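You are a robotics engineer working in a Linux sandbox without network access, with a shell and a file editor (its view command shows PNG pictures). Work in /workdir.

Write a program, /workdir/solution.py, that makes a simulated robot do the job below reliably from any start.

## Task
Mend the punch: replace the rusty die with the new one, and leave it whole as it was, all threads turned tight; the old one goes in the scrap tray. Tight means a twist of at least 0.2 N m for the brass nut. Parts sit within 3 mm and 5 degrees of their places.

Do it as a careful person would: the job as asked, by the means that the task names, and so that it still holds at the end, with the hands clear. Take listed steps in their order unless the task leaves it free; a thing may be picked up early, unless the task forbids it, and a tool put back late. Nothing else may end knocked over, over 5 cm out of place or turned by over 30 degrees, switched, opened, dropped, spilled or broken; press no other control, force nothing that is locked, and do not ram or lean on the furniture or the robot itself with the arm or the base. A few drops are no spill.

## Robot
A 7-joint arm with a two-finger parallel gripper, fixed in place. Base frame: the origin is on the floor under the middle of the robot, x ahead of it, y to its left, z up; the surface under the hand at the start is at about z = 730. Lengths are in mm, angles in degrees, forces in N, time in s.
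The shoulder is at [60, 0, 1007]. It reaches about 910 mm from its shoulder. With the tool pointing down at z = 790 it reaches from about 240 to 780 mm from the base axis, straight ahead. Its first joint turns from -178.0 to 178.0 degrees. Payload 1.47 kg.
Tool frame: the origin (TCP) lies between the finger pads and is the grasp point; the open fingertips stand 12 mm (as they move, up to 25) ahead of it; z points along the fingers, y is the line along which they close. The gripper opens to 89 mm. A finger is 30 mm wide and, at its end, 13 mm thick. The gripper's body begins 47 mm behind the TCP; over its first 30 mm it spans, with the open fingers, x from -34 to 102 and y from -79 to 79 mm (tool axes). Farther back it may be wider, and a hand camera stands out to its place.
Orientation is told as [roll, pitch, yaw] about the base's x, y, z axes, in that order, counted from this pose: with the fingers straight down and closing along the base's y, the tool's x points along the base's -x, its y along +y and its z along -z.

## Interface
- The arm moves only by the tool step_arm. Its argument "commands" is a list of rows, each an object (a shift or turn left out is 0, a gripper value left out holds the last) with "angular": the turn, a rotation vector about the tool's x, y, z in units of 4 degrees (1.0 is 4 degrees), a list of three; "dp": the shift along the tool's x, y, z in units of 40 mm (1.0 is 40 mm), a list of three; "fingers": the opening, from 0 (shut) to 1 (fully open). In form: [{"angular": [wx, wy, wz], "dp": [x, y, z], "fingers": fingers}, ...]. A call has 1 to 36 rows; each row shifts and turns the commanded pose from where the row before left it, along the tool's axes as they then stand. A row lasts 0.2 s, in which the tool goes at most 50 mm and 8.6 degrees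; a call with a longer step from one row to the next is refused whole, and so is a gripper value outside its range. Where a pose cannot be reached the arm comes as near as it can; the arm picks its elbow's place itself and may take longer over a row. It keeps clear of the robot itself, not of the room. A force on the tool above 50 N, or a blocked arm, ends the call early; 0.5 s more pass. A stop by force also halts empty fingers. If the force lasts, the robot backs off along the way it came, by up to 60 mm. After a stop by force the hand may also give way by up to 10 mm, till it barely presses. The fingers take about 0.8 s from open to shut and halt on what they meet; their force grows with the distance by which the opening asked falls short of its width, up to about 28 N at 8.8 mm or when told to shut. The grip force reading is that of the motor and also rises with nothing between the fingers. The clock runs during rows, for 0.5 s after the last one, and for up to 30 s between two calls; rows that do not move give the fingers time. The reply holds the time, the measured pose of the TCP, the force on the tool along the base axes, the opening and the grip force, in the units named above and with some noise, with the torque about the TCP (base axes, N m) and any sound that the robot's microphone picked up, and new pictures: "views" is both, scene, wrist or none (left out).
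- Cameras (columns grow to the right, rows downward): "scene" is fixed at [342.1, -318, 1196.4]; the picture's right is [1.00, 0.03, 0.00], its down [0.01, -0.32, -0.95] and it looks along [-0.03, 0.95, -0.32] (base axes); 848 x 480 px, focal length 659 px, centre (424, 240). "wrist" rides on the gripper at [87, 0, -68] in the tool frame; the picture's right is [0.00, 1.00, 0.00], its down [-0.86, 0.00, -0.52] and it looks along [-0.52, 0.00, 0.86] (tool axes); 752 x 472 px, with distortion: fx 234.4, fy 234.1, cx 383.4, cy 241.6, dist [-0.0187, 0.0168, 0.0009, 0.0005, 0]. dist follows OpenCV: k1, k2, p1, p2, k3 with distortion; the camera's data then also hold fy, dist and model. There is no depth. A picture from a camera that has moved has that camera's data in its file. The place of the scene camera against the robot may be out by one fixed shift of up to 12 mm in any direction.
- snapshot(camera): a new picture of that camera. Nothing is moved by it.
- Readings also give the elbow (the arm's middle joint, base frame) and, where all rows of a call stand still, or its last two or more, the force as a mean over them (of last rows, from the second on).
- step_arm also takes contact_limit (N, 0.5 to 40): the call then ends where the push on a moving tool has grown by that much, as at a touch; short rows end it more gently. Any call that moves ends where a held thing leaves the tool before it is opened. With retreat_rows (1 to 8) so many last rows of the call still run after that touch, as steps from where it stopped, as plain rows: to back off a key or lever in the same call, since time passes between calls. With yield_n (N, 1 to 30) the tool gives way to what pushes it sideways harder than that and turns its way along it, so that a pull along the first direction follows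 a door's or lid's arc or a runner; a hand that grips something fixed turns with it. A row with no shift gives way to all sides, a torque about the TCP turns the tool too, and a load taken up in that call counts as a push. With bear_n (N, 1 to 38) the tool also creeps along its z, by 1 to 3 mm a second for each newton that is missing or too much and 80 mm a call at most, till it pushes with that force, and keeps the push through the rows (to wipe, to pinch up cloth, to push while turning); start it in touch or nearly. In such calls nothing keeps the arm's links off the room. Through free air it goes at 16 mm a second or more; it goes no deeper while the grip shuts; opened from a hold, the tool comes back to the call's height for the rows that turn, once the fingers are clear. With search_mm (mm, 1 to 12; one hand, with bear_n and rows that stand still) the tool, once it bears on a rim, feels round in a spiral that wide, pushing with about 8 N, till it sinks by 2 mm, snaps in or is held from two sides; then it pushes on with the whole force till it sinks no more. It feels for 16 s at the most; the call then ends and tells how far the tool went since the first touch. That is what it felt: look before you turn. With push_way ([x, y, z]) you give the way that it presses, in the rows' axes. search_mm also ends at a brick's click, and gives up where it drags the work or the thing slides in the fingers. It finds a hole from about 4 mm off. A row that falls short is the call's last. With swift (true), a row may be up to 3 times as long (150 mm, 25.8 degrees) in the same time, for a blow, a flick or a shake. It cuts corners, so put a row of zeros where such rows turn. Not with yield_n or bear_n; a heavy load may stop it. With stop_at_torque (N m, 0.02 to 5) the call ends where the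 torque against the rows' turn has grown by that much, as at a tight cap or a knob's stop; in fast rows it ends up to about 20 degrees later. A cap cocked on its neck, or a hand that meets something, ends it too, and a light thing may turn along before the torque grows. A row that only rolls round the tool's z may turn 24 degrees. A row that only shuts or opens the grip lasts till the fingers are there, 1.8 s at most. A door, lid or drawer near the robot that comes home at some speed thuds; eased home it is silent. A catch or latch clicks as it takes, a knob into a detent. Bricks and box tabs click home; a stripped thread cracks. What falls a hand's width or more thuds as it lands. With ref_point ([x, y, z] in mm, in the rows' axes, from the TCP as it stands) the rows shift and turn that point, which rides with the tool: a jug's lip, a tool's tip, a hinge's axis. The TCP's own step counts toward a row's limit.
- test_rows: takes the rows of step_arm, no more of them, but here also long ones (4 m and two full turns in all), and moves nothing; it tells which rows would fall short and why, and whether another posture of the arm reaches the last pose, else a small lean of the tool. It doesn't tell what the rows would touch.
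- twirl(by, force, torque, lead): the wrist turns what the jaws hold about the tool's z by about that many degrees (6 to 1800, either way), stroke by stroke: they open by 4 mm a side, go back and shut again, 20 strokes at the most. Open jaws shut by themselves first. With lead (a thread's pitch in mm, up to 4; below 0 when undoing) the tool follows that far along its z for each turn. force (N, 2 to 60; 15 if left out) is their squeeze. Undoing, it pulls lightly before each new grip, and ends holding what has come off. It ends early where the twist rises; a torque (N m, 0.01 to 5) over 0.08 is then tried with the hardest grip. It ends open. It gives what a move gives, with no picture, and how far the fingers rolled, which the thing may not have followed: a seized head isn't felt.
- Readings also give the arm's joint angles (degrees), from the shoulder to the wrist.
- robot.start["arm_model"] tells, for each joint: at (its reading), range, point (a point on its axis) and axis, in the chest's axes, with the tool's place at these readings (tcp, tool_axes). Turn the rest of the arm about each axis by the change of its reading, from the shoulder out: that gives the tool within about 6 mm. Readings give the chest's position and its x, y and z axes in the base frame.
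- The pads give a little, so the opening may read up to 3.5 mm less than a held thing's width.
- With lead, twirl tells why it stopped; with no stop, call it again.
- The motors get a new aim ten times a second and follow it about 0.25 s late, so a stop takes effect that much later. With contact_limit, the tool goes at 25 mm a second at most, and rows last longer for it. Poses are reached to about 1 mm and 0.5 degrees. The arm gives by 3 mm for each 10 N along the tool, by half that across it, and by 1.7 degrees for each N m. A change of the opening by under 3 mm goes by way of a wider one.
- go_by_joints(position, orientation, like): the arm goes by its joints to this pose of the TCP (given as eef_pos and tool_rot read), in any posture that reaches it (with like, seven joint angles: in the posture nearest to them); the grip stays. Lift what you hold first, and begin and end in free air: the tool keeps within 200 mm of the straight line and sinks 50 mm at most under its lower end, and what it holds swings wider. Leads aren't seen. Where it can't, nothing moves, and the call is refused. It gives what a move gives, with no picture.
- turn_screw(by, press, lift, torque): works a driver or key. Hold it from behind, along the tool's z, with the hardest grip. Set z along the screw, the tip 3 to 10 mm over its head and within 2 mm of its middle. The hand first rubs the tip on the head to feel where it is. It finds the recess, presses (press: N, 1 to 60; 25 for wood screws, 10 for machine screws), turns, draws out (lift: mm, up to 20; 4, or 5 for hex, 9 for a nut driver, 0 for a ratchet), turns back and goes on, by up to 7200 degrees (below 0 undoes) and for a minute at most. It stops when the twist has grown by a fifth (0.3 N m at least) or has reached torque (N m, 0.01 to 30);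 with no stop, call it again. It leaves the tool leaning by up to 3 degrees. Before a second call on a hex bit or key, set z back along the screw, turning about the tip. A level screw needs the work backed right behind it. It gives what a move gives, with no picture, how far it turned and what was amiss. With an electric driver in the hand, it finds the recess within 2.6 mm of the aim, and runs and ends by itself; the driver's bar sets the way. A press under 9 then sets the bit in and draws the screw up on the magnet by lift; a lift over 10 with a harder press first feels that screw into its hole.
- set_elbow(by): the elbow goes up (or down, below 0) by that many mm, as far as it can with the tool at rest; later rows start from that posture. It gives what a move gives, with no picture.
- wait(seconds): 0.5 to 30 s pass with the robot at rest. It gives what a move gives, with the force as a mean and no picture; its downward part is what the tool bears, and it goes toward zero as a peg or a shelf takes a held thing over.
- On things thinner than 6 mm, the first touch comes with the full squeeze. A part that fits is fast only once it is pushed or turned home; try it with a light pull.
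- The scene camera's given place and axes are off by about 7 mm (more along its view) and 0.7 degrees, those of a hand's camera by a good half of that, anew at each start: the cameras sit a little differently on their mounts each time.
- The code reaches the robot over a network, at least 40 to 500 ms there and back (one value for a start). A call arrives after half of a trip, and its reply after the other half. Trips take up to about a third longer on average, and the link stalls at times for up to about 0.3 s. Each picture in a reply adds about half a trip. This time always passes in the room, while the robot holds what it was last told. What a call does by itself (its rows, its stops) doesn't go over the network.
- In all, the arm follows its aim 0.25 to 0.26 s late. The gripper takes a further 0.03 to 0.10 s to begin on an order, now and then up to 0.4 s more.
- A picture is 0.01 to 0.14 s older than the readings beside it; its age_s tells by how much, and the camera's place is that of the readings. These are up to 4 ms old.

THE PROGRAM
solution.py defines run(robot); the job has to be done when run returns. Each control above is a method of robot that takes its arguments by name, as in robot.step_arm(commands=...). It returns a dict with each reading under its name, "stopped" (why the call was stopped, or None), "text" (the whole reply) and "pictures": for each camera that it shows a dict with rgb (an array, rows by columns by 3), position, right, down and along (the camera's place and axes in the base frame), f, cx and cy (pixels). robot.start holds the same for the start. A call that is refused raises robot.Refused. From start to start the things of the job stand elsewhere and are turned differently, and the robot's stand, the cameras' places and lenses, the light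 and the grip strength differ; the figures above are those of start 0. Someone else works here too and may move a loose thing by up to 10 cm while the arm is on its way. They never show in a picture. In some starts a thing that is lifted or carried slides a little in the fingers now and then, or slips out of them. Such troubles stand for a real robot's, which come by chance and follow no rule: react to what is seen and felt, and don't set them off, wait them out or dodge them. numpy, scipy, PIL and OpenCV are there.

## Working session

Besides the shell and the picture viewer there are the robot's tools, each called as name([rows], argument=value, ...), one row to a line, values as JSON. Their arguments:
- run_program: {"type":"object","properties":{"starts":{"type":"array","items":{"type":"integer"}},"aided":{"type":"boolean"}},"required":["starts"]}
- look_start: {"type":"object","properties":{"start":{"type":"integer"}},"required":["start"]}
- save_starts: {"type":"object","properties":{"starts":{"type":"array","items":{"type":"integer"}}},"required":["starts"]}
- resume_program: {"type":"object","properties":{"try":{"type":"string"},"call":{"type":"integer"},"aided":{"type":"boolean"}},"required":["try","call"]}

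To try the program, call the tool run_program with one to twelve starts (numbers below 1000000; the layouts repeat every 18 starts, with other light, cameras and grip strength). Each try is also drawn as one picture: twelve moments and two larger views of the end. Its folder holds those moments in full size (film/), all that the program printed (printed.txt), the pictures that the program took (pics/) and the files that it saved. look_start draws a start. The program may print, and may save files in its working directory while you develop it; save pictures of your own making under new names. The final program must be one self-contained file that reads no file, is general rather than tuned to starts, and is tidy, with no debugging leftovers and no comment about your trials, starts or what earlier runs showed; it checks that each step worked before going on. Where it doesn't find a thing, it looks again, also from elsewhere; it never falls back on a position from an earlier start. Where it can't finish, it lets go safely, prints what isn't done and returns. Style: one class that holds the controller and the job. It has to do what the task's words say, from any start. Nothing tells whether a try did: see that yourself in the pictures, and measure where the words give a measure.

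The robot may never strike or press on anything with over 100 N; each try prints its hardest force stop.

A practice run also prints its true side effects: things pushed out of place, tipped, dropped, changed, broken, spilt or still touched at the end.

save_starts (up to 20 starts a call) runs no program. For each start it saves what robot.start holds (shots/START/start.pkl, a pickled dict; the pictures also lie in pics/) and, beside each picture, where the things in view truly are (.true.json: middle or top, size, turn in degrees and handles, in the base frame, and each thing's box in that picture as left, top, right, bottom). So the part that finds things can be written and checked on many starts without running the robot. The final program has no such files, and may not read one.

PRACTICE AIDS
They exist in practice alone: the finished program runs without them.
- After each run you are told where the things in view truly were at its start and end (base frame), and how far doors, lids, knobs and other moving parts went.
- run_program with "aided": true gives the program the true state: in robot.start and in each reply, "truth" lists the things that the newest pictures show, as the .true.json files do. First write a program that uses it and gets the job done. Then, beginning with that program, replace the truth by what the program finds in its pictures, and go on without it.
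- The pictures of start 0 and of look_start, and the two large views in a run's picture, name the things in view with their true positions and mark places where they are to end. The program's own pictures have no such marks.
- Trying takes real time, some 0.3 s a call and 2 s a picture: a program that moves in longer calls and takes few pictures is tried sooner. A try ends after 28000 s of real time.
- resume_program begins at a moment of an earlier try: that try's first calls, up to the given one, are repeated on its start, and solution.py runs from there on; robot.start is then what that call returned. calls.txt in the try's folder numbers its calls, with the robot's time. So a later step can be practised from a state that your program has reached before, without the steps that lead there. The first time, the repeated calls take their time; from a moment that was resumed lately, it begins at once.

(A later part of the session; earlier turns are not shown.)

run_program(starts=[318,319,320,321,322,323,330,331,332,333,334,335])

```text
start 318: the program ran to its end; ended at 1045 s after 621 calls; force stops 0; side effects: none; picture: runs/051_start318/film.png
truly, at the start (base frame, mm): die middle [286.0, 609.0, 739.0], turned 112.0 degrees; stripper pad middle [198.0, 467.0, 777.0], turned -45.0 degrees; punch head middle [198.0, 467.0, 795.0], turned -45.0 degrees; brass nut middle [163.0, 502.0, 803.0], turned -45.0 degrees; brass nut middle [233.0, 431.0, 803.0], turned -45.0 degrees; rusty die middle [198.0, 467.0, 761.0], turned -45.0 degrees; scrap tray top [99.0, 721.0, 734.0], turned -45.0 degrees
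truly, at the end (base frame, mm): die middle [198.0, 467.0, 761.0], turned -45.0 degrees; stripper pad middle [198.0, 467.0, 777.0], turned -45.0 degrees; punch head middle [198.0, 467.0, 795.0], turned -45.0 degrees; brass nut middle [163.0, 502.0, 803.0], turned -128.0 degrees; brass nut middle [233.0, 431.0, 803.0], turned 80.0 degrees; rusty die middle [97.0, 722.0, 743.0], turned 45.0 degrees; scrap tray top [99.0, 721.0, 734.0], turned -45.0 degrees; scrap tray middle [99.0, 721.0, 745.0], turned -45.0 degrees; leaflet middle [420.0, 738.0, 863.0], turned -36.0 degrees
The punch has its new die, and the rusty one is in the scrap tray.

start 319: the program ran to its end; ended at 1095 s after 607 calls; force stops 0; side effects: none; picture: runs/051_start319/film.png
truly, at the start (base frame, mm): die middle [350.0, 172.0, 739.0], turned 73.0 degrees; stripper pad middle [269.0, 396.0, 777.0], turned -45.0 degrees; punch head middle [269.0, 396.0, 795.0], turned -45.0 degrees; brass nut middle [233.0, 431.0, 803.0], turned -45.0 degrees; brass nut middle [304.0, 361.0, 803.0], turned -45.0 degrees; rusty die middle [269.0, 396.0, 761.0], turned -45.0 degrees; scrap tray top [170.0, 651.0, 734.0], turned -45.0 degrees
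truly, at the end (base frame, mm): die middle [269.0, 395.0, 761.0], turned -45.0 degrees; stripper pad middle [269.0, 396.0, 777.0], turned -45.0 degrees; punch head middle [269.0, 397.0, 795.0], turned -45.0 degrees; brass nut middle [233.0, 431.0, 803.0], turned 82.0 degrees; brass nut middle [304.0, 361.0, 803.0], turned 2.0 degrees; rusty die middle [171.0, 651.0, 743.0], turned -135.0 degrees; scrap tray top [170.0, 651.0, 734.0], turned -45.0 degrees; scrap tray middle [170.0, 651.0, 745.0], turned -45.0 degrees; leaflet middle [448.0, 719.0, 863.0], turned -52.0 degrees
The punch has its new die, and the rusty one is in the scrap tray.

start 320: the program ran to its end; ended at 963 s after 603 calls; force stops 0; side effects: none; picture: runs/051_start320/film.png
truly, at the start (base frame, mm): die middle [497.0, 460.0, 739.0], turned -28.0 degrees; stripper pad middle [304.0, 502.0, 777.0], turned -45.0 degrees; punch head middle [304.0, 502.0, 795.0], turned -45.0 degrees; brass nut middle [269.0, 537.0, 803.0], turned -45.0 degrees; brass nut middle [339.0, 467.0, 803.0], turned -45.0 degrees; rusty die middle [304.0, 502.0, 761.0], turned -45.0 degrees; scrap tray top [205.0, 757.0, 734.0], turned -45.0 degrees; scrap tray middle [205.0, 757.0, 745.0], turned -45.0 degrees
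truly, at the end (base frame, mm): die middle [304.0, 502.0, 761.0], turned -45.0 degrees; stripper pad middle [305.0, 502.0, 777.0], turned -45.0 degrees; punch head middle [304.0, 502.0, 795.0], turned -45.0 degrees; brass nut middle [269.0, 537.0, 803.0], turned -120.0 degrees; brass nut middle [339.0, 467.0, 803.0], turned 38.0 degrees; rusty die middle [205.0, 759.0, 743.0], turned 46.0 degrees; scrap tray top [205.0, 757.0, 734.0], turned -45.0 degrees; scrap tray middle [205.0, 757.0, 745.0], turned -45.0 degrees; leaflet middle [544.0, 705.0, 863.0], turned -52.0 degrees
The punch has its new die, and the rusty one is in the scrap tray.

start 321: the program ran to its end; ended at 987 s after 602 calls; force stops 0; side effects: none; picture: runs/051_start321/film.png
truly, at the start (base frame, mm): die middle [382.0, 280.0, 739.0], turned -155.0 degrees; stripper pad middle [233.0, 502.0, 777.0], turned -45.0 degrees; punch head middle [233.0, 502.0, 795.0], turned -45.0 degrees; brass nut middle [198.0, 537.0, 803.0], turned -45.0 degrees; brass nut middle [269.0, 467.0, 803.0], turned -45.0 degrees; rusty die middle [233.0, 502.0, 761.0], turned -45.0 degrees; scrap tray top [134.0, 757.0, 734.0], turned -45.0 degrees; scrap tray middle [134.0, 757.0, 745.0], turned -45.0 degrees
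truly, at the end (base frame, mm): die middle [234.0, 502.0, 761.0], turned -45.0 degrees; stripper pad middle [234.0, 503.0, 777.0], turned -45.0 degrees; punch head middle [234.0, 502.0, 795.0], turned -45.0 degrees; brass nut middle [198.0, 537.0, 803.0], turned -84.0 degrees; brass nut middle [269.0, 467.0, 803.0], turned -15.0 degrees; rusty die middle [134.0, 759.0, 743.0], turned 45.0 degrees; scrap tray top [134.0, 757.0, 734.0], turned -45.0 degrees; scrap tray middle [134.0, 757.0, 745.0], turned -45.0 degrees; leaflet middle [542.0, 706.0, 863.0], turned -40.0 degrees
The punch has its new die, and the rusty one is in the scrap tray.

start 322: the program ran to its end; ended at 1154 s after 639 calls; force stops 0; side effects: none; picture: runs/051_start322/film.png
truly, at the start (base frame, mm): die middle [488.0, -33.0, 739.0], turned 80.0 degrees; stripper pad middle [420.0, 190.0, 777.0], turned -90.0 degrees; punch head middle [420.0, 190.0, 795.0], turned -90.0 degrees; brass nut middle [420.0, 240.0, 803.0], turned -90.0 degrees; brass nut middle [420.0, 140.0, 803.0], turned -90.0 degrees; rusty die middle [420.0, 190.0, 761.0], turned -90.0 degrees; scrap tray top [530.0, 440.0, 734.0], turned -90.0 degrees; leaflet middle [651.0, 90.0, 863.0], turned -85.0 degrees
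truly, at the end (base frame, mm): die middle [420.0, 190.0, 761.0], turned -90.0 degrees; stripper pad middle [421.0, 190.0, 777.0], turned -90.0 degrees; punch head middle [420.0, 190.0, 795.0], turned -90.0 degrees; brass nut middle [420.0, 240.0, 803.0], turned -171.0 degrees; brass nut middle [420.0, 140.0, 803.0], turned -117.0 degrees; rusty die middle [529.0, 438.0, 743.0], turned 0.0 degrees; scrap tray top [530.0, 440.0, 734.0], turned -90.0 degrees; leaflet middle [651.0, 90.0, 863.0], turned -85.0 degrees; scrap tray middle [530.0, 440.0, 745.0], turned -90.0 degrees
The punch has its new die, and the rusty one is in the scrap tray.

start 323: the program ran to its end; ended at 1153 s after 634 calls; force stops 0; side effects: none; picture: runs/051_start323/film.png
truly, at the start (base frame, mm): die middle [594.0, 463.0, 739.0], turned -118.0 degrees; stripper pad middle [269.0, 537.0, 777.0], turned -45.0 degrees; punch head middle [269.0, 537.0, 795.0], turned -45.0 degrees; brass nut middle [233.0, 573.0, 803.0], turned -45.0 degrees; brass nut middle [304.0, 502.0, 803.0], turned -45.0 degrees; rusty die middle [269.0, 537.0, 761.0], turned -45.0 degrees; scrap tray top [170.0, 792.0, 734.0], turned -45.0 degrees
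truly, at the end (base frame, mm): die middle [269.0, 537.0, 761.0], turned -45.0 degrees; stripper pad middle [268.0, 538.0, 777.0], turned -45.0 degrees; punch head middle [269.0, 538.0, 795.0], turned -45.0 degrees; brass nut middle [233.0, 573.0, 803.0], turned -125.0 degrees; brass nut middle [304.0, 502.0, 803.0], turned 54.0 degrees; rusty die middle [172.0, 801.0, 743.0], turned 45.0 degrees; scrap tray top [170.0, 792.0, 734.0], turned -45.0 degrees; scrap tray middle [170.0, 792.0, 745.0], turned -45.0 degrees; leaflet middle [461.0, 815.0, 863.0], turned -30.0 degrees
Trying again: the new die needs a better grip.
The punch has its new die, and the rusty one is in the scrap tray.

start 330: the program ran to its end; ended at 957 s after 621 calls; force stops 0; side effects: none; picture: runs/051_start330/film.png
truly, at the start (base frame, mm): die middle [461.0, 437.0, 739.0], turned -70.0 degrees; stripper pad middle [198.0, 537.0, 777.0], turned -45.0 degrees; punch head middle [198.0, 537.0, 795.0], turned -45.0 degrees; brass nut middle [163.0, 573.0, 803.0], turned -45.0 degrees; brass nut middle [233.0, 502.0, 803.0], turned -45.0 degrees; rusty die middle [198.0, 537.0, 761.0], turned -45.0 degrees; scrap tray top [99.0, 792.0, 734.0], turned -45.0 degrees
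truly, at the end (base frame, mm): die middle [199.0, 538.0, 761.0], turned -45.0 degrees; stripper pad middle [198.0, 538.0, 777.0], turned -45.0 degrees; punch head middle [198.0, 537.0, 795.0], turned -45.0 degrees; brass nut middle [163.0, 573.0, 803.0], turned 21.0 degrees; brass nut middle [233.0, 502.0, 803.0], turned -138.0 degrees; rusty die middle [99.0, 802.0, 743.0], turned -135.0 degrees; scrap tray top [99.0, 792.0, 734.0], turned -45.0 degrees; leaflet middle [432.0, 707.0, 863.0], turned -47.0 degrees; scrap tray middle [99.0, 792.0, 745.0], turned -45.0 degrees
The punch has its new die, and the rusty one is in the scrap tray.

start 331: the program ran to its end; ended at 1018 s after 619 calls; force stops 0; side effects: none; picture: runs/051_start331/film.png
truly, at the start (base frame, mm): die middle [378.0, 385.0, 739.0], turned -39.0 degrees; stripper pad middle [163.0, 502.0, 777.0], turned -45.0 degrees; punch head middle [163.0, 502.0, 795.0], turned -45.0 degrees; brass nut middle [127.0, 537.0, 803.0], turned -45.0 degrees; brass nut middle [198.0, 467.0, 803.0], turned -45.0 degrees; rusty die middle [163.0, 502.0, 761.0], turned -45.0 degrees; scrap tray top [63.0, 757.0, 734.0], turned -45.0 degrees
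truly, at the end (base frame, mm): die middle [162.0, 502.0, 761.0], turned -45.0 degrees; stripper pad middle [162.0, 503.0, 777.0], turned -45.0 degrees; punch head middle [163.0, 502.0, 795.0], turned -45.0 degrees; brass nut middle [127.0, 537.0, 803.0], turned -80.0 degrees; brass nut middle [198.0, 467.0, 803.0], turned -3.0 degrees; rusty die middle [66.0, 759.0, 743.0], turned 44.0 degrees; scrap tray top [63.0, 757.0, 734.0], turned -45.0 degrees; scrap tray middle [63.0, 757.0, 745.0], turned -45.0 degrees; leaflet middle [376.0, 744.0, 863.0], turned -41.0 degrees
The punch has its new die, and the rusty one is in the scrap tray.

start 332: the program ran to its end; ended at 1206 s after 614 calls; force stops 0; side effects: none; picture: runs/051_start332/film.png
truly, at the start (base frame, mm): die middle [201.0, 321.0, 739.0], turned -84.0 degrees; stripper pad middle [233.0, 431.0, 777.0], turned -45.0 degrees; punch head middle [233.0, 431.0, 795.0], turned -45.0 degrees; brass nut middle [198.0, 467.0, 803.0], turned -45.0 degrees; brass nut middle [269.0, 396.0, 803.0], turned -45.0 degrees; rusty die middle [233.0, 431.0, 761.0], turned -45.0 degrees; scrap tray top [134.0, 686.0, 734.0], turned -45.0 degrees
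truly, at the end (base frame, mm): die middle [233.0, 431.0, 761.0], turned -44.0 degrees; stripper pad middle [233.0, 432.0, 777.0], turned -45.0 degrees; punch head middle [233.0, 431.0, 795.0], turned -45.0 degrees; brass nut middle [198.0, 467.0, 803.0], turned 51.0 degrees; brass nut middle [269.0, 396.0, 803.0], turned 17.0 degrees; rusty die middle [134.0, 686.0, 743.0], turned 45.0 degrees; scrap tray top [134.0, 686.0, 734.0], turned -45.0 degrees; scrap tray middle [134.0, 686.0, 745.0], turned -45.0 degrees; leaflet middle [469.0, 694.0, 863.0], turned -44.0 degrees
The punch has its new die, and the rusty one is in the scrap tray.

start 333: the program ran to its end; ended at 1091 s after 681 calls; force stops 0; side effects: none; picture: runs/051_start333/film.png
truly, at the start (base frame, mm): die middle [528.0, 102.0, 739.0], turned -151.0 degrees; stripper pad middle [420.0, 290.0, 777.0], turned -90.0 degrees; punch head middle [420.0, 290.0, 795.0], turned -90.0 degrees; brass nut middle [420.0, 340.0, 803.0], turned -90.0 degrees; brass nut middle [420.0, 240.0, 803.0], turned -90.0 degrees; rusty die middle [420.0, 290.0, 761.0], turned -90.0 degrees; scrap tray top [558.0, 238.0, 734.0], turned -174.0 degrees; scrap tray middle [558.0, 238.0, 745.0], turned -174.0 degrees
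truly, at the end (base frame, mm): die middle [420.0, 289.0, 761.0], turned -90.0 degrees; stripper pad middle [420.0, 290.0, 777.0], turned -90.0 degrees; punch head middle [420.0, 290.0, 795.0], turned -90.0 degrees; brass nut middle [420.0, 340.0, 803.0], turned -40.0 degrees; brass nut middle [420.0, 240.0, 803.0], turned 0.0 degrees; rusty die middle [559.0, 239.0, 743.0], turned -84.0 degrees; scrap tray top [558.0, 238.0, 734.0], turned -174.0 degrees; scrap tray middle [558.0, 238.0, 745.0], turned -174.0 degrees; leaflet middle [775.0, 332.0, 863.0], turned -86.0 degrees
Trying again: the nut slipped out of the fingers.
Trying again: the pad slipped out of the fingers.
Trying again: the pad slipped out of the fingers.
The punch has its new die, and the rusty one is in the scrap tray.

start 334: the program ran to its end; ended at 967 s after 607 calls; force stops 0; side effects: none; picture: runs/051_start334/film.png
truly, at the start (base frame, mm): die middle [524.0, 95.0, 739.0], turned 126.0 degrees; stripper pad middle [420.0, 240.0, 777.0], turned -90.0 degrees; punch head middle [420.0, 240.0, 795.0], turned -90.0 degrees; brass nut middle [420.0, 290.0, 803.0], turned -90.0 degrees; brass nut middle [420.0, 190.0, 803.0], turned -90.0 degrees; rusty die middle [420.0, 240.0, 761.0], turned -90.0 degrees; scrap tray top [530.0, 490.0, 734.0], turned -90.0 degrees; leaflet middle [739.0, 271.0, 863.0], turned -86.0 degrees; scrap tray middle [530.0, 490.0, 745.0], turned -90.0 degrees
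truly, at the end (base frame, mm): die middle [420.0, 240.0, 761.0], turned -90.0 degrees; stripper pad middle [421.0, 240.0, 777.0], turned -90.0 degrees; punch head middle [420.0, 240.0, 795.0], turned -90.0 degrees; brass nut middle [420.0, 290.0, 803.0], turned 25.0 degrees; brass nut middle [420.0, 190.0, 803.0], turned -76.0 degrees; rusty die middle [529.0, 491.0, 743.0], turned 0.0 degrees; scrap tray top [530.0, 490.0, 734.0], turned -90.0 degrees; scrap tray middle [530.0, 490.0, 745.0], turned -90.0 degrees; leaflet middle [739.0, 271.0, 863.0], turned -86.0 degrees
The punch has its new die, and the rusty one is in the scrap tray.

start 335: the program ran to its end; ended at 956 s after 600 calls; force stops 0; side effects: none; picture: runs/051_start335/film.png
truly, at the start (base frame, mm): die middle [401.0, 348.0, 739.0], turned 166.0 degrees; stripper pad middle [304.0, 502.0, 777.0], turned -45.0 degrees; punch head middle [304.0, 502.0, 795.0], turned -45.0 degrees; brass nut middle [269.0, 537.0, 803.0], turned -45.0 degrees; brass nut middle [339.0, 467.0, 803.0], turned -45.0 degrees; rusty die middle [304.0, 502.0, 761.0], turned -45.0 degrees; scrap tray top [205.0, 757.0, 734.0], turned -45.0 degrees
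truly, at the end (base frame, mm): die middle [304.0, 502.0, 761.0], turned -45.0 degrees; stripper pad middle [305.0, 502.0, 777.0], turned -45.0 degrees; punch head middle [305.0, 502.0, 795.0], turned -45.0 degrees; brass nut middle [269.0, 537.0, 803.0], turned 81.0 degrees; brass nut middle [339.0, 467.0, 803.0], turned 4.0 degrees; rusty die middle [207.0, 761.0, 743.0], turned 45.0 degrees; scrap tray top [205.0, 757.0, 734.0], turned -45.0 degrees; scrap tray middle [205.0, 757.0, 745.0], turned -45.0 degrees; leaflet middle [554.0, 746.0, 863.0], turned -52.0 degrees
The punch has its new die, and the rusty one is in the scrap tray.
```

run_program(starts=[324,325,326,327,328,329,336,337,338,339,340,341])

```text
start 324: the program ran to its end; ended at 955 s after 605 calls; force stops 0; side effects: none; picture: runs/052_start324/film.png
truly, at the start (base frame, mm): die middle [464.0, 469.0, 739.0], turned -152.0 degrees; stripper pad middle [304.0, 431.0, 777.0], turned -45.0 degrees; punch head middle [304.0, 431.0, 795.0], turned -45.0 degrees; brass nut middle [269.0, 467.0, 803.0], turned -45.0 degrees; brass nut middle [339.0, 396.0, 803.0], turned -45.0 degrees; rusty die middle [304.0, 431.0, 761.0], turned -45.0 degrees; scrap tray top [205.0, 686.0, 734.0], turned -45.0 degrees; leaflet middle [579.0, 583.0, 863.0], turned -47.0 degrees
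truly, at the end (base frame, mm): die middle [304.0, 431.0, 761.0], turned -46.0 degrees; stripper pad middle [304.0, 431.0, 777.0], turned -45.0 degrees; punch head middle [304.0, 431.0, 795.0], turned -45.0 degrees; brass nut middle [269.0, 467.0, 803.0], turned 49.0 degrees; brass nut middle [339.0, 396.0, 803.0], turned -59.0 degrees; rusty die middle [206.0, 688.0, 743.0], turned -135.0 degrees; scrap tray top [205.0, 686.0, 734.0], turned -45.0 degrees; scrap tray middle [205.0, 686.0, 745.0], turned -45.0 degrees; leaflet middle [579.0, 583.0, 863.0], turned -47.0 degrees
The punch has its new die, and the rusty one is in the scrap tray.

start 325: the program ran to its end; ended at 1124 s after 625 calls; force stops 0; side effects: none; picture: runs/052_start325/film.png
truly, at the start (base frame, mm): die middle [387.0, 403.0, 739.0], turned 139.0 degrees; stripper pad middle [198.0, 537.0, 777.0], turned -45.0 degrees; punch head middle [198.0, 537.0, 795.0], turned -45.0 degrees; brass nut middle [163.0, 573.0, 803.0], turned -45.0 degrees; brass nut middle [233.0, 502.0, 803.0], turned -45.0 degrees; rusty die middle [198.0, 537.0, 761.0], turned -45.0 degrees; scrap tray top [302.0, 623.0, 734.0], turned -130.0 degrees
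truly, at the end (base frame, mm): die middle [199.0, 537.0, 761.0], turned -45.0 degrees; stripper pad middle [198.0, 537.0, 777.0], turned -45.0 degrees; punch head middle [198.0, 538.0, 795.0], turned -44.0 degrees; brass nut middle [163.0, 573.0, 803.0], turned 26.0 degrees; brass nut middle [233.0, 502.0, 803.0], turned -9.0 degrees; rusty die middle [301.0, 624.0, 743.0], turned -40.0 degrees; scrap tray top [302.0, 623.0, 734.0], turned -130.0 degrees; scrap tray middle [302.0, 623.0, 745.0], turned -130.0 degrees; leaflet middle [482.0, 773.0, 863.0], turned -40.0 degrees
The punch has its new die, and the rusty one is in the scrap tray.

start 326: the program ran to its end; ended at 1187 s after 666 calls; force stops 0; side effects: none; picture: runs/052_start326/film.png
truly, at the start (base frame, mm): die middle [340.0, 408.0, 739.0], turned -115.0 degrees; stripper pad middle [163.0, 502.0, 777.0], turned -45.0 degrees; punch head middle [163.0, 502.0, 795.0], turned -45.0 degrees; brass nut middle [127.0, 537.0, 803.0], turned -45.0 degrees; brass nut middle [198.0, 467.0, 803.0], turned -45.0 degrees; rusty die middle [163.0, 502.0, 761.0], turned -45.0 degrees; scrap tray top [63.0, 757.0, 734.0], turned -45.0 degrees
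truly, at the end (base frame, mm): die middle [162.0, 502.0, 761.0], turned -45.0 degrees; stripper pad middle [163.0, 503.0, 777.0], turned -45.0 degrees; punch head middle [163.0, 502.0, 795.0], turned -45.0 degrees; brass nut middle [127.0, 537.0, 803.0], turned 73.0 degrees; brass nut middle [198.0, 467.0, 803.0], turned 25.0 degrees; rusty die middle [64.0, 762.0, 743.0], turned 45.0 degrees; scrap tray top [63.0, 757.0, 734.0], turned -45.0 degrees; leaflet middle [416.0, 669.0, 863.0], turned -56.0 degrees; scrap tray middle [63.0, 757.0, 745.0], turned -45.0 degrees
Trying again: the pad slipped out of the fingers.
Trying again: the head slipped out of the fingers.
The punch has its new die, and the rusty one is in the scrap tray.

start 327: the program ran to its end; ended at 1000 s after 607 calls; force stops 0; side effects: none; picture: runs/052_start327/film.png
truly, at the start (base frame, mm): die middle [529.0, 530.0, 739.0], turned -103.0 degrees; stripper pad middle [339.0, 537.0, 777.0], turned -45.0 degrees; punch head middle [339.0, 537.0, 795.0], turned -45.0 degrees; brass nut middle [304.0, 573.0, 803.0], turned -45.0 degrees; brass nut middle [375.0, 502.0, 803.0], turned -45.0 degrees; rusty die middle [339.0, 537.0, 761.0], turned -45.0 degrees; scrap tray top [240.0, 792.0, 734.0], turned -45.0 degrees
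truly, at the end (base frame, mm): die middle [340.0, 537.0, 761.0], turned -45.0 degrees; stripper pad middle [339.0, 538.0, 777.0], turned -45.0 degrees; punch head middle [340.0, 537.0, 795.0], turned -45.0 degrees; brass nut middle [304.0, 573.0, 803.0], turned -128.0 degrees; brass nut middle [375.0, 502.0, 803.0], turned 31.0 degrees; rusty die middle [240.0, 796.0, 743.0], turned 46.0 degrees; scrap tray top [240.0, 792.0, 734.0], turned -45.0 degrees; scrap tray middle [240.0, 792.0, 745.0], turned -45.0 degrees; leaflet middle [496.0, 851.0, 863.0], turned -58.0 degrees
The punch has its new die, and the rusty one is in the scrap tray.

start 328: the program ran to its end; ended at 1150 s after 629 calls; force stops 0; side effects: none; picture: runs/052_start328/film.png
truly, at the start (base frame, mm): die middle [282.0, 573.0, 739.0], turned 150.0 degrees; stripper pad middle [127.0, 537.0, 777.0], turned -45.0 degrees; punch head middle [127.0, 537.0, 795.0], turned -45.0 degrees; brass nut middle [92.0, 573.0, 803.0], turned -45.0 degrees; brass nut middle [163.0, 502.0, 803.0], turned -45.0 degrees; rusty die middle [127.0, 537.0, 761.0], turned -45.0 degrees; scrap tray top [28.0, 792.0, 734.0], turned -45.0 degrees
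truly, at the end (base frame, mm): die middle [126.0, 537.0, 761.0], turned -45.0 degrees; stripper pad middle [127.0, 538.0, 777.0], turned -45.0 degrees; punch head middle [127.0, 538.0, 795.0], turned -44.0 degrees; brass nut middle [92.0, 573.0, 803.0], turned -100.0 degrees; brass nut middle [163.0, 502.0, 803.0], turned -154.0 degrees; rusty die middle [28.0, 803.0, 743.0], turned -134.0 degrees; scrap tray top [28.0, 792.0, 734.0], turned -45.0 degrees; scrap tray middle [28.0, 792.0, 745.0], turned -45.0 degrees; leaflet middle [296.0, 896.0, 863.0], turned -44.0 degrees
The punch has its new die, and the rusty one is in the scrap tray.

start 329: the program ran to its end; ended at 1170 s after 611 calls; force stops 0; side effects: none; picture: runs/052_start329/film.png
truly, at the start (base frame, mm): die middle [519.0, 403.0, 739.0], turned 50.0 degrees; stripper pad middle [304.0, 431.0, 777.0], turned -45.0 degrees; punch head middle [304.0, 431.0, 795.0], turned -45.0 degrees; brass nut middle [269.0, 467.0, 803.0], turned -45.0 degrees; brass nut middle [339.0, 396.0, 803.0], turned -45.0 degrees; rusty die middle [304.0, 431.0, 761.0], turned -45.0 degrees; scrap tray top [205.0, 686.0, 734.0], turned -45.0 degrees
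truly, at the end (base frame, mm): die middle [304.0, 431.0, 761.0], turned -45.0 degrees; stripper pad middle [304.0, 431.0, 777.0], turned -45.0 degrees; punch head middle [304.0, 431.0, 795.0], turned -45.0 degrees; brass nut middle [269.0, 467.0, 803.0], turned 76.0 degrees; brass nut middle [339.0, 396.0, 803.0], turned -40.0 degrees; rusty die middle [206.0, 686.0, 743.0], turned -135.0 degrees; scrap tray top [205.0, 686.0, 734.0], turned -45.0 degrees; scrap tray middle [205.0, 686.0, 745.0], turned -45.0 degrees; leaflet middle [596.0, 634.0, 863.0], turned -41.0 degrees
The punch has its new die, and the rusty one is in the scrap tray.

start 336: the program ran to its end; ended at 1024 s after 593 calls; force stops 0; side effects: none; picture: runs/052_start336/film.png
truly, at the start (base frame, mm): die middle [286.0, 609.0, 739.0], turned 112.0 degrees; stripper pad middle [198.0, 467.0, 777.0], turned -45.0 degrees; punch head middle [198.0, 467.0, 795.0], turned -45.0 degrees; brass nut middle [163.0, 502.0, 803.0], turned -45.0 degrees; brass nut middle [233.0, 431.0, 803.0], turned -45.0 degrees; rusty die middle [198.0, 467.0, 761.0], turned -45.0 degrees; scrap tray top [99.0, 721.0, 734.0], turned -45.0 degrees
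truly, at the end (base frame, mm): die middle [198.0, 467.0, 761.0], turned -45.0 degrees; stripper pad middle [198.0, 467.0, 777.0], turned -45.0 degrees; punch head middle [198.0, 467.0, 795.0], turned -45.0 degrees; brass nut middle [163.0, 502.0, 803.0], turned -123.0 degrees; brass nut middle [233.0, 431.0, 803.0], turned -44.0 degrees; rusty die middle [100.0, 723.0, 743.0], turned -135.0 degrees; scrap tray top [99.0, 721.0, 734.0], turned -45.0 degrees; scrap tray middle [99.0, 721.0, 745.0], turned -45.0 degrees; leaflet middle [420.0, 738.0, 863.0], turned -36.0 degrees
The punch has its new die, and the rusty one is in the scrap tray.

start 337: the program ran to its end; ended at 1205 s after 678 calls; force stops 0; side effects: none; picture: runs/052_start337/film.png
truly, at the start (base frame, mm): die middle [350.0, 172.0, 739.0], turned 73.0 degrees; stripper pad middle [269.0, 396.0, 777.0], turned -45.0 degrees; punch head middle [269.0, 396.0, 795.0], turned -45.0 degrees; brass nut middle [233.0, 431.0, 803.0], turned -45.0 degrees; brass nut middle [304.0, 361.0, 803.0], turned -45.0 degrees; rusty die middle [269.0, 396.0, 761.0], turned -45.0 degrees; scrap tray top [170.0, 651.0, 734.0], turned -45.0 degrees; scrap tray middle [170.0, 651.0, 745.0], turned -45.0 degrees
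truly, at the end (base frame, mm): die middle [268.0, 396.0, 761.0], turned -46.0 degrees; stripper pad middle [269.0, 397.0, 777.0], turned -45.0 degrees; punch head middle [268.0, 396.0, 795.0], turned -45.0 degrees; brass nut middle [233.0, 431.0, 803.0], turned 86.0 degrees; brass nut middle [304.0, 361.0, 803.0], turned -56.0 degrees; rusty die middle [171.0, 651.0, 743.0], turned 45.0 degrees; scrap tray top [170.0, 651.0, 734.0], turned -45.0 degrees; scrap tray middle [170.0, 651.0, 745.0], turned -45.0 degrees; leaflet middle [448.0, 719.0, 863.0], turned -52.0 degrees
Trying again: the pad slipped out of the fingers.
Trying again: the pad slipped out of the fingers.
The punch has its new die, and the rusty one is in the scrap tray.

start 338: the program ran to its end; ended at 1179 s after 666 calls; force stops 0; side effects: none; picture: runs/052_start338/film.png
truly, at the start (base frame, mm): die middle [497.0, 460.0, 739.0], turned -28.0 degrees; stripper pad middle [304.0, 502.0, 777.0], turned -45.0 degrees; punch head middle [304.0, 502.0, 795.0], turned -45.0 degrees; brass nut middle [269.0, 537.0, 803.0], turned -45.0 degrees; brass nut middle [339.0, 467.0, 803.0], turned -45.0 degrees; rusty die middle [304.0, 502.0, 761.0], turned -45.0 degrees; scrap tray top [205.0, 757.0, 734.0], turned -45.0 degrees
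truly, at the end (base frame, mm): die middle [305.0, 502.0, 761.0], turned -45.0 degrees; stripper pad middle [304.0, 502.0, 777.0], turned -45.0 degrees; punch head middle [304.0, 502.0, 795.0], turned -45.0 degrees; brass nut middle [269.0, 537.0, 803.0], turned -121.0 degrees; brass nut middle [339.0, 467.0, 803.0], turned -42.0 degrees; rusty die middle [207.0, 761.0, 743.0], turned 44.0 degrees; scrap tray top [205.0, 757.0, 734.0], turned -45.0 degrees; leaflet middle [544.0, 705.0, 863.0], turned -52.0 degrees; scrap tray middle [205.0, 757.0, 745.0], turned -45.0 degrees
The punch has its new die, and the rusty one is in the scrap tray.

start 339: the program ran to its end; ended at 1121 s after 662 calls; force stops 0; side effects: none; picture: runs/052_start339/film.png
truly, at the start (base frame, mm): die middle [382.0, 280.0, 739.0], turned -155.0 degrees; stripper pad middle [233.0, 502.0, 777.0], turned -45.0 degrees; punch head middle [233.0, 502.0, 795.0], turned -45.0 degrees; brass nut middle [198.0, 537.0, 803.0], turned -45.0 degrees; brass nut middle [269.0, 467.0, 803.0], turned -45.0 degrees; rusty die middle [233.0, 502.0, 761.0], turned -45.0 degrees; scrap tray top [134.0, 757.0, 734.0], turned -45.0 degrees
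truly, at the end (base frame, mm): die middle [233.0, 502.0, 761.0], turned -44.0 degrees; stripper pad middle [234.0, 502.0, 777.0], turned -45.0 degrees; punch head middle [233.0, 502.0, 795.0], turned -45.0 degrees; brass nut middle [198.0, 537.0, 803.0], turned -124.0 degrees; brass nut middle [269.0, 467.0, 803.0], turned 47.0 degrees; rusty die middle [129.0, 765.0, 743.0], turned 44.0 degrees; scrap tray top [134.0, 757.0, 734.0], turned -45.0 degrees; scrap tray middle [134.0, 757.0, 745.0], turned -45.0 degrees; leaflet middle [542.0, 706.0, 863.0], turned -40.0 degrees
Trying again: the pad slipped out of the fingers.
The punch has its new die, and the rusty one is in the scrap tray.

start 340: the program ran to its end; ended at 1092 s after 647 calls; force stops 0; side effects: none; picture: runs/052_start340/film.png
truly, at the start (base frame, mm): die middle [488.0, -33.0, 739.0], turned 80.0 degrees; stripper pad middle [420.0, 190.0, 777.0], turned -90.0 degrees; punch head middle [420.0, 190.0, 795.0], turned -90.0 degrees; brass nut middle [420.0, 240.0, 803.0], turned -90.0 degrees; brass nut middle [420.0, 140.0, 803.0], turned -90.0 degrees; rusty die middle [420.0, 190.0, 761.0], turned -90.0 degrees; scrap tray top [530.0, 440.0, 734.0], turned -90.0 degrees; leaflet middle [651.0, 90.0, 863.0], turned -85.0 degrees; scrap tray middle [530.0, 440.0, 745.0], turned -90.0 degrees
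truly, at the end (base frame, mm): die middle [421.0, 190.0, 761.0], turned -90.0 degrees; stripper pad middle [421.0, 190.0, 777.0], turned -90.0 degrees; punch head middle [420.0, 190.0, 795.0], turned -90.0 degrees; brass nut middle [420.0, 240.0, 803.0], turned -164.0 degrees; brass nut middle [420.0, 140.0, 803.0], turned -102.0 degrees; rusty die middle [531.0, 439.0, 743.0], turned -180.0 degrees; scrap tray top [530.0, 440.0, 734.0], turned -90.0 degrees; leaflet middle [651.0, 90.0, 863.0], turned -85.0 degrees; scrap tray middle [530.0, 440.0, 745.0], turned -90.0 degrees
The punch has its new die, and the rusty one is in the scrap tray.

start 341: the program ran to its end; ended at 1179 s after 621 calls; force stops 0; side effects: none; picture: runs/052_start341/film.png
truly, at the start (base frame, mm): die middle [594.0, 463.0, 739.0], turned -118.0 degrees; stripper pad middle [269.0, 537.0, 777.0], turned -45.0 degrees; punch head middle [269.0, 537.0, 795.0], turned -45.0 degrees; brass nut middle [233.0, 573.0, 803.0], turned -45.0 degrees; brass nut middle [304.0, 502.0, 803.0], turned -45.0 degrees; rusty die middle [269.0, 537.0, 761.0], turned -45.0 degrees; scrap tray top [170.0, 792.0, 734.0], turned -45.0 degrees
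truly, at the end (base frame, mm): die middle [269.0, 537.0, 761.0], turned -45.0 degrees; stripper pad middle [269.0, 538.0, 777.0], turned -45.0 degrees; punch head middle [268.0, 537.0, 795.0], turned -45.0 degrees; brass nut middle [233.0, 573.0, 803.0], turned 21.0 degrees; brass nut middle [304.0, 502.0, 803.0], turned 10.0 degrees; rusty die middle [170.0, 799.0, 743.0], turned 45.0 degrees; scrap tray top [169.0, 792.0, 734.0], turned -45.0 degrees; scrap tray middle [169.0, 792.0, 745.0], turned -45.0 degrees; leaflet middle [461.0, 815.0, 863.0], turned -30.0 degrees
Trying again: the pad slipped out of the fingers.
The punch has its new die, and the rusty one is in the scrap tray.
```

View /workdir/runs/052_start326/film.png

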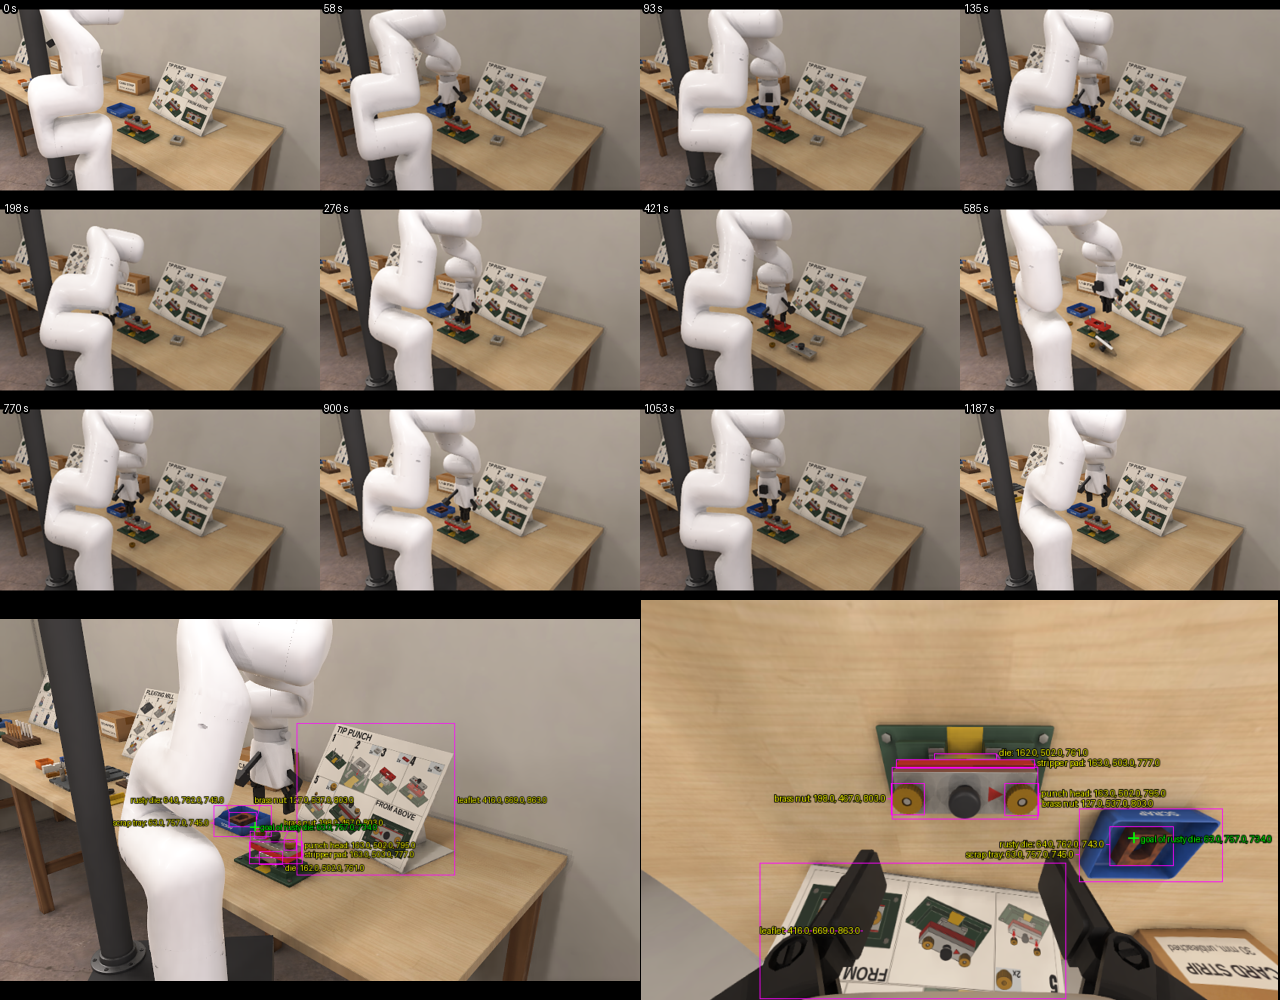

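run_program(starts=[54000,72001,90002,180003,270004,360005,450006,540007,630008,720009,810010,900011])

```text
start 54000: the program ran to its end; ended at 1042 s after 639 calls; force stops 0; side effects: none; picture: runs/053_start54000/film.png
truly, at the start (base frame, mm): die middle [464.0, 469.0, 739.0], turned -152.0 degrees; stripper pad middle [304.0, 431.0, 777.0], turned -45.0 degrees; punch head middle [304.0, 431.0, 795.0], turned -45.0 degrees; brass nut middle [269.0, 467.0, 803.0], turned -45.0 degrees; brass nut middle [339.0, 396.0, 803.0], turned -45.0 degrees; rusty die middle [304.0, 431.0, 761.0], turned -45.0 degrees; scrap tray top [205.0, 686.0, 734.0], turned -45.0 degrees; scrap tray middle [205.0, 686.0, 745.0], turned -45.0 degrees
truly, at the end (base frame, mm): die middle [304.0, 432.0, 761.0], turned -45.0 degrees; stripper pad middle [304.0, 432.0, 777.0], turned -45.0 degrees; punch head middle [304.0, 431.0, 795.0], turned -45.0 degrees; brass nut middle [269.0, 467.0, 803.0], turned 85.0 degrees; brass nut middle [339.0, 396.0, 803.0], turned -32.0 degrees; rusty die middle [206.0, 686.0, 743.0], turned 45.0 degrees; scrap tray top [205.0, 686.0, 734.0], turned -45.0 degrees; scrap tray middle [205.0, 686.0, 745.0], turned -45.0 degrees; leaflet middle [579.0, 583.0, 863.0], turned -47.0 degrees
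The punch has its new die, and the rusty one is in the scrap tray.

start 72001: the program ran to its end; ended at 1080 s after 591 calls; force stops 0; side effects: none; picture: runs/053_start72001/film.png
truly, at the start (base frame, mm): die middle [387.0, 403.0, 739.0], turned 139.0 degrees; stripper pad middle [198.0, 537.0, 777.0], turned -45.0 degrees; punch head middle [198.0, 537.0, 795.0], turned -45.0 degrees; brass nut middle [163.0, 573.0, 803.0], turned -45.0 degrees; brass nut middle [233.0, 502.0, 803.0], turned -45.0 degrees; rusty die middle [198.0, 537.0, 761.0], turned -45.0 degrees; scrap tray top [302.0, 623.0, 734.0], turned -130.0 degrees
truly, at the end (base frame, mm): die middle [198.0, 538.0, 761.0], turned -45.0 degrees; stripper pad middle [198.0, 538.0, 777.0], turned -45.0 degrees; punch head middle [198.0, 537.0, 795.0], turned -45.0 degrees; brass nut middle [163.0, 573.0, 803.0], turned 21.0 degrees; brass nut middle [233.0, 502.0, 803.0], turned -34.0 degrees; rusty die middle [302.0, 624.0, 743.0], turned -40.0 degrees; scrap tray top [302.0, 623.0, 734.0], turned -130.0 degrees; scrap tray middle [302.0, 623.0, 745.0], turned -130.0 degrees; leaflet middle [482.0, 773.0, 863.0], turned -40.0 degrees
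The punch has its new die, and the rusty one is in the scrap tray.

start 90002: the program ran to its end; ended at 1026 s after 645 calls; force stops 0; side effects: none; picture: runs/053_start90002/film.png
truly, at the start (base frame, mm): die middle [340.0, 408.0, 739.0], turned -115.0 degrees; stripper pad middle [163.0, 502.0, 777.0], turned -45.0 degrees; punch head middle [163.0, 502.0, 795.0], turned -45.0 degrees; brass nut middle [127.0, 537.0, 803.0], turned -45.0 degrees; brass nut middle [198.0, 467.0, 803.0], turned -45.0 degrees; rusty die middle [163.0, 502.0, 761.0], turned -45.0 degrees; scrap tray top [63.0, 757.0, 734.0], turned -45.0 degrees; leaflet middle [416.0, 669.0, 863.0], turned -56.0 degrees
truly, at the end (base frame, mm): die middle [163.0, 502.0, 761.0], turned -45.0 degrees; stripper pad middle [163.0, 502.0, 777.0], turned -45.0 degrees; punch head middle [163.0, 502.0, 795.0], turned -44.0 degrees; brass nut middle [127.0, 537.0, 803.0], turned 50.0 degrees; brass nut middle [198.0, 467.0, 803.0], turned 24.0 degrees; rusty die middle [65.0, 760.0, 743.0], turned 45.0 degrees; scrap tray top [63.0, 757.0, 734.0], turned -45.0 degrees; leaflet middle [416.0, 669.0, 863.0], turned -56.0 degrees; scrap tray middle [63.0, 757.0, 745.0], turned -45.0 degrees
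Trying again: the nut needs a better grip.
The punch has its new die, and the rusty one is in the scrap tray.

start 180003: the program ran to its end; ended at 1000 s after 605 calls; force stops 0; side effects: none; picture: runs/053_start180003/film.png
truly, at the start (base frame, mm): die middle [529.0, 530.0, 739.0], turned -103.0 degrees; stripper pad middle [339.0, 537.0, 777.0], turned -45.0 degrees; punch head middle [339.0, 537.0, 795.0], turned -45.0 degrees; brass nut middle [304.0, 573.0, 803.0], turned -45.0 degrees; brass nut middle [375.0, 502.0, 803.0], turned -45.0 degrees; rusty die middle [339.0, 537.0, 761.0], turned -45.0 degrees; scrap tray top [240.0, 792.0, 734.0], turned -45.0 degrees
truly, at the end (base frame, mm): die middle [340.0, 537.0, 761.0], turned -45.0 degrees; stripper pad middle [340.0, 537.0, 777.0], turned -45.0 degrees; punch head middle [339.0, 538.0, 795.0], turned -45.0 degrees; brass nut middle [304.0, 573.0, 803.0], turned -126.0 degrees; brass nut middle [375.0, 502.0, 803.0], turned 38.0 degrees; rusty die middle [241.0, 808.0, 743.0], turned -135.0 degrees; scrap tray top [240.0, 792.0, 734.0], turned -45.0 degrees; scrap tray middle [240.0, 792.0, 745.0], turned -45.0 degrees; leaflet middle [496.0, 851.0, 863.0], turned -58.0 degrees
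The punch has its new die, and the rusty one is in the scrap tray.

start 270004: the program ran to its end; ended at 994 s after 598 calls; force stops 0; side effects: none; picture: runs/053_start270004/film.png
truly, at the start (base frame, mm): die middle [282.0, 573.0, 739.0], turned 150.0 degrees; stripper pad middle [127.0, 537.0, 777.0], turned -45.0 degrees; punch head middle [127.0, 537.0, 795.0], turned -45.0 degrees; brass nut middle [92.0, 573.0, 803.0], turned -45.0 degrees; brass nut middle [163.0, 502.0, 803.0], turned -45.0 degrees; rusty die middle [127.0, 537.0, 761.0], turned -45.0 degrees; scrap tray top [28.0, 792.0, 734.0], turned -45.0 degrees
truly, at the end (base frame, mm): die middle [127.0, 537.0, 761.0], turned -45.0 degrees; stripper pad middle [128.0, 538.0, 777.0], turned -45.0 degrees; punch head middle [127.0, 538.0, 795.0], turned -45.0 degrees; brass nut middle [92.0, 573.0, 803.0], turned 71.0 degrees; brass nut middle [163.0, 502.0, 803.0], turned 11.0 degrees; rusty die middle [29.0, 803.0, 743.0], turned 45.0 degrees; scrap tray top [28.0, 792.0, 734.0], turned -45.0 degrees; scrap tray middle [28.0, 792.0, 745.0], turned -45.0 degrees; leaflet middle [296.0, 896.0, 863.0], turned -44.0 degrees
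The punch has its new die, and the rusty one is in the scrap tray.

start 360005: the program ran to its end; ended at 945 s after 598 calls; force stops 0; side effects: none; picture: runs/053_start360005/film.png
truly, at the start (base frame, mm): die middle [519.0, 403.0, 739.0], turned 50.0 degrees; stripper pad middle [304.0, 431.0, 777.0], turned -45.0 degrees; punch head middle [304.0, 431.0, 795.0], turned -45.0 degrees; brass nut middle [269.0, 467.0, 803.0], turned -45.0 degrees; brass nut middle [339.0, 396.0, 803.0], turned -45.0 degrees; rusty die middle [304.0, 431.0, 761.0], turned -45.0 degrees; scrap tray top [205.0, 686.0, 734.0], turned -45.0 degrees
truly, at the end (base frame, mm): die middle [305.0, 431.0, 761.0], turned -45.0 degrees; stripper pad middle [304.0, 432.0, 777.0], turned -45.0 degrees; punch head middle [304.0, 432.0, 795.0], turned -45.0 degrees; brass nut middle [269.0, 467.0, 803.0], turned 76.0 degrees; brass nut middle [339.0, 396.0, 803.0], turned -32.0 degrees; rusty die middle [206.0, 688.0, 743.0], turned -135.0 degrees; scrap tray top [205.0, 686.0, 734.0], turned -45.0 degrees; scrap tray middle [205.0, 686.0, 745.0], turned -45.0 degrees; leaflet middle [596.0, 634.0, 863.0], turned -41.0 degrees
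The punch has its new die, and the rusty one is in the scrap tray.

start 450006: the program ran to its end; ended at 952 s after 598 calls; force stops 0; side effects: none; picture: runs/053_start450006/film.png
truly, at the start (base frame, mm): die middle [461.0, 437.0, 739.0], turned -70.0 degrees; stripper pad middle [198.0, 537.0, 777.0], turned -45.0 degrees; punch head middle [198.0, 537.0, 795.0], turned -45.0 degrees; brass nut middle [163.0, 573.0, 803.0], turned -45.0 degrees; brass nut middle [233.0, 502.0, 803.0], turned -45.0 degrees; rusty die middle [198.0, 537.0, 761.0], turned -45.0 degrees; scrap tray top [99.0, 792.0, 734.0], turned -45.0 degrees
truly, at the end (base frame, mm): die middle [198.0, 538.0, 761.0], turned -45.0 degrees; stripper pad middle [198.0, 538.0, 777.0], turned -45.0 degrees; punch head middle [198.0, 537.0, 795.0], turned -44.0 degrees; brass nut middle [163.0, 573.0, 803.0], turned 22.0 degrees; brass nut middle [233.0, 502.0, 803.0], turned 37.0 degrees; rusty die middle [99.0, 801.0, 743.0], turned 45.0 degrees; scrap tray top [99.0, 792.0, 734.0], turned -45.0 degrees; leaflet middle [432.0, 707.0, 863.0], turned -47.0 degrees; scrap tray middle [99.0, 792.0, 745.0], turned -45.0 degrees
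The punch has its new die, and the rusty one is in the scrap tray.

start 540007: the program ran to its end; ended at 1100 s after 604 calls; force stops 0; side effects: none; picture: runs/053_start540007/film.png
truly, at the start (base frame, mm): die middle [378.0, 385.0, 739.0], turned -39.0 degrees; stripper pad middle [163.0, 502.0, 777.0], turned -45.0 degrees; punch head middle [163.0, 502.0, 795.0], turned -45.0 degrees; brass nut middle [127.0, 537.0, 803.0], turned -45.0 degrees; brass nut middle [198.0, 467.0, 803.0], turned -45.0 degrees; rusty die middle [163.0, 502.0, 761.0], turned -45.0 degrees; scrap tray top [63.0, 757.0, 734.0], turned -45.0 degrees
truly, at the end (base frame, mm): die middle [163.0, 503.0, 761.0], turned -45.0 degrees; stripper pad middle [163.0, 503.0, 777.0], turned -45.0 degrees; punch head middle [163.0, 502.0, 795.0], turned -45.0 degrees; brass nut middle [127.0, 537.0, 803.0], turned -104.0 degrees; brass nut middle [198.0, 467.0, 803.0], turned -142.0 degrees; rusty die middle [66.0, 758.0, 743.0], turned 46.0 degrees; scrap tray top [63.0, 757.0, 734.0], turned -45.0 degrees; scrap tray middle [63.0, 757.0, 745.0], turned -45.0 degrees; leaflet middle [376.0, 744.0, 863.0], turned -41.0 degrees
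The punch has its new die, and the rusty one is in the scrap tray.

start 630008: the program ran to its end; ended at 978 s after 602 calls; force stops 0; side effects: none; picture: runs/053_start630008/film.png
truly, at the start (base frame, mm): die middle [201.0, 321.0, 739.0], turned -84.0 degrees; stripper pad middle [233.0, 431.0, 777.0], turned -45.0 degrees; punch head middle [233.0, 431.0, 795.0], turned -45.0 degrees; brass nut middle [198.0, 467.0, 803.0], turned -45.0 degrees; brass nut middle [269.0, 396.0, 803.0], turned -45.0 degrees; rusty die middle [233.0, 431.0, 761.0], turned -45.0 degrees; scrap tray top [134.0, 686.0, 734.0], turned -45.0 degrees; scrap tray middle [134.0, 686.0, 745.0], turned -45.0 degrees
truly, at the end (base frame, mm): die middle [234.0, 431.0, 761.0], turned -45.0 degrees; stripper pad middle [234.0, 432.0, 777.0], turned -45.0 degrees; punch head middle [234.0, 431.0, 795.0], turned -44.0 degrees; brass nut middle [198.0, 467.0, 803.0], turned 81.0 degrees; brass nut middle [269.0, 396.0, 803.0], turned -14.0 degrees; rusty die middle [134.0, 687.0, 743.0], turned -135.0 degrees; scrap tray top [134.0, 686.0, 734.0], turned -45.0 degrees; scrap tray middle [134.0, 686.0, 745.0], turned -45.0 degrees; leaflet middle [469.0, 693.0, 863.0], turned -44.0 degrees
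The punch has its new die, and the rusty one is in the scrap tray.

start 720009: the program ran to its end; ended at 1033 s after 589 calls; force stops 0; side effects: none; picture: runs/053_start720009/film.png
truly, at the start (base frame, mm): die middle [528.0, 102.0, 739.0], turned -151.0 degrees; stripper pad middle [420.0, 290.0, 777.0], turned -90.0 degrees; punch head middle [420.0, 290.0, 795.0], turned -90.0 degrees; brass nut middle [420.0, 340.0, 803.0], turned -90.0 degrees; brass nut middle [420.0, 240.0, 803.0], turned -90.0 degrees; rusty die middle [420.0, 290.0, 761.0], turned -90.0 degrees; scrap tray top [558.0, 238.0, 734.0], turned -174.0 degrees
truly, at the end (base frame, mm): die middle [420.0, 290.0, 761.0], turned -90.0 degrees; stripper pad middle [420.0, 290.0, 777.0], turned -90.0 degrees; punch head middle [420.0, 290.0, 795.0], turned -90.0 degrees; brass nut middle [420.0, 340.0, 803.0], turned -149.0 degrees; brass nut middle [420.0, 240.0, 803.0], turned -6.0 degrees; rusty die middle [557.0, 238.0, 743.0], turned -84.0 degrees; scrap tray top [558.0, 238.0, 734.0], turned -174.0 degrees; scrap tray middle [558.0, 238.0, 745.0], turned -174.0 degrees; leaflet middle [775.0, 332.0, 863.0], turned -86.0 degrees
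The punch has its new die, and the rusty one is in the scrap tray.

start 810010: the program ran to its end; ended at 1013 s after 568 calls; force stops 0; side effects: none; picture: runs/053_start810010/film.png
truly, at the start (base frame, mm): die middle [524.0, 95.0, 739.0], turned 126.0 degrees; stripper pad middle [420.0, 240.0, 777.0], turned -90.0 degrees; punch head middle [420.0, 240.0, 795.0], turned -90.0 degrees; brass nut middle [420.0, 290.0, 803.0], turned -90.0 degrees; brass nut middle [420.0, 190.0, 803.0], turned -90.0 degrees; rusty die middle [420.0, 240.0, 761.0], turned -90.0 degrees; scrap tray top [530.0, 490.0, 734.0], turned -90.0 degrees; leaflet middle [739.0, 271.0, 863.0], turned -86.0 degrees
truly, at the end (base frame, mm): die middle [421.0, 240.0, 761.0], turned -90.0 degrees; stripper pad middle [420.0, 240.0, 777.0], turned -90.0 degrees; punch head middle [420.0, 239.0, 795.0], turned -90.0 degrees; brass nut middle [420.0, 290.0, 803.0], turned 19.0 degrees; brass nut middle [420.0, 190.0, 803.0], turned -169.0 degrees; rusty die middle [529.0, 489.0, 743.0], turned 0.0 degrees; scrap tray top [530.0, 490.0, 734.0], turned -90.0 degrees; scrap tray middle [530.0, 490.0, 745.0], turned -90.0 degrees; leaflet middle [739.0, 271.0, 863.0], turned -86.0 degrees
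The punch has its new die, and the rusty one is in the scrap tray.

start 900011: the program ran to its end; ended at 1153 s after 588 calls; force stops 0; side effects: none; picture: runs/053_start900011/film.png
truly, at the start (base frame, mm): die middle [401.0, 348.0, 739.0], turned 166.0 degrees; stripper pad middle [304.0, 502.0, 777.0], turned -45.0 degrees; punch head middle [304.0, 502.0, 795.0], turned -45.0 degrees; brass nut middle [269.0, 537.0, 803.0], turned -45.0 degrees; brass nut middle [339.0, 467.0, 803.0], turned -45.0 degrees; rusty die middle [304.0, 502.0, 761.0], turned -45.0 degrees; scrap tray top [205.0, 757.0, 734.0], turned -45.0 degrees
truly, at the end (base frame, mm): die middle [304.0, 502.0, 761.0], turned -45.0 degrees; stripper pad middle [304.0, 503.0, 777.0], turned -45.0 degrees; punch head middle [304.0, 502.0, 795.0], turned -45.0 degrees; brass nut middle [269.0, 537.0, 803.0], turned 81.0 degrees; brass nut middle [339.0, 467.0, 803.0], turned 9.0 degrees; rusty die middle [206.0, 766.0, 743.0], turned 43.0 degrees; scrap tray top [205.0, 757.0, 734.0], turned -45.0 degrees; scrap tray middle [205.0, 757.0, 745.0], turned -45.0 degrees; leaflet middle [554.0, 746.0, 863.0], turned -52.0 degrees
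The punch has its new die, and the rusty one is in the scrap tray.
```

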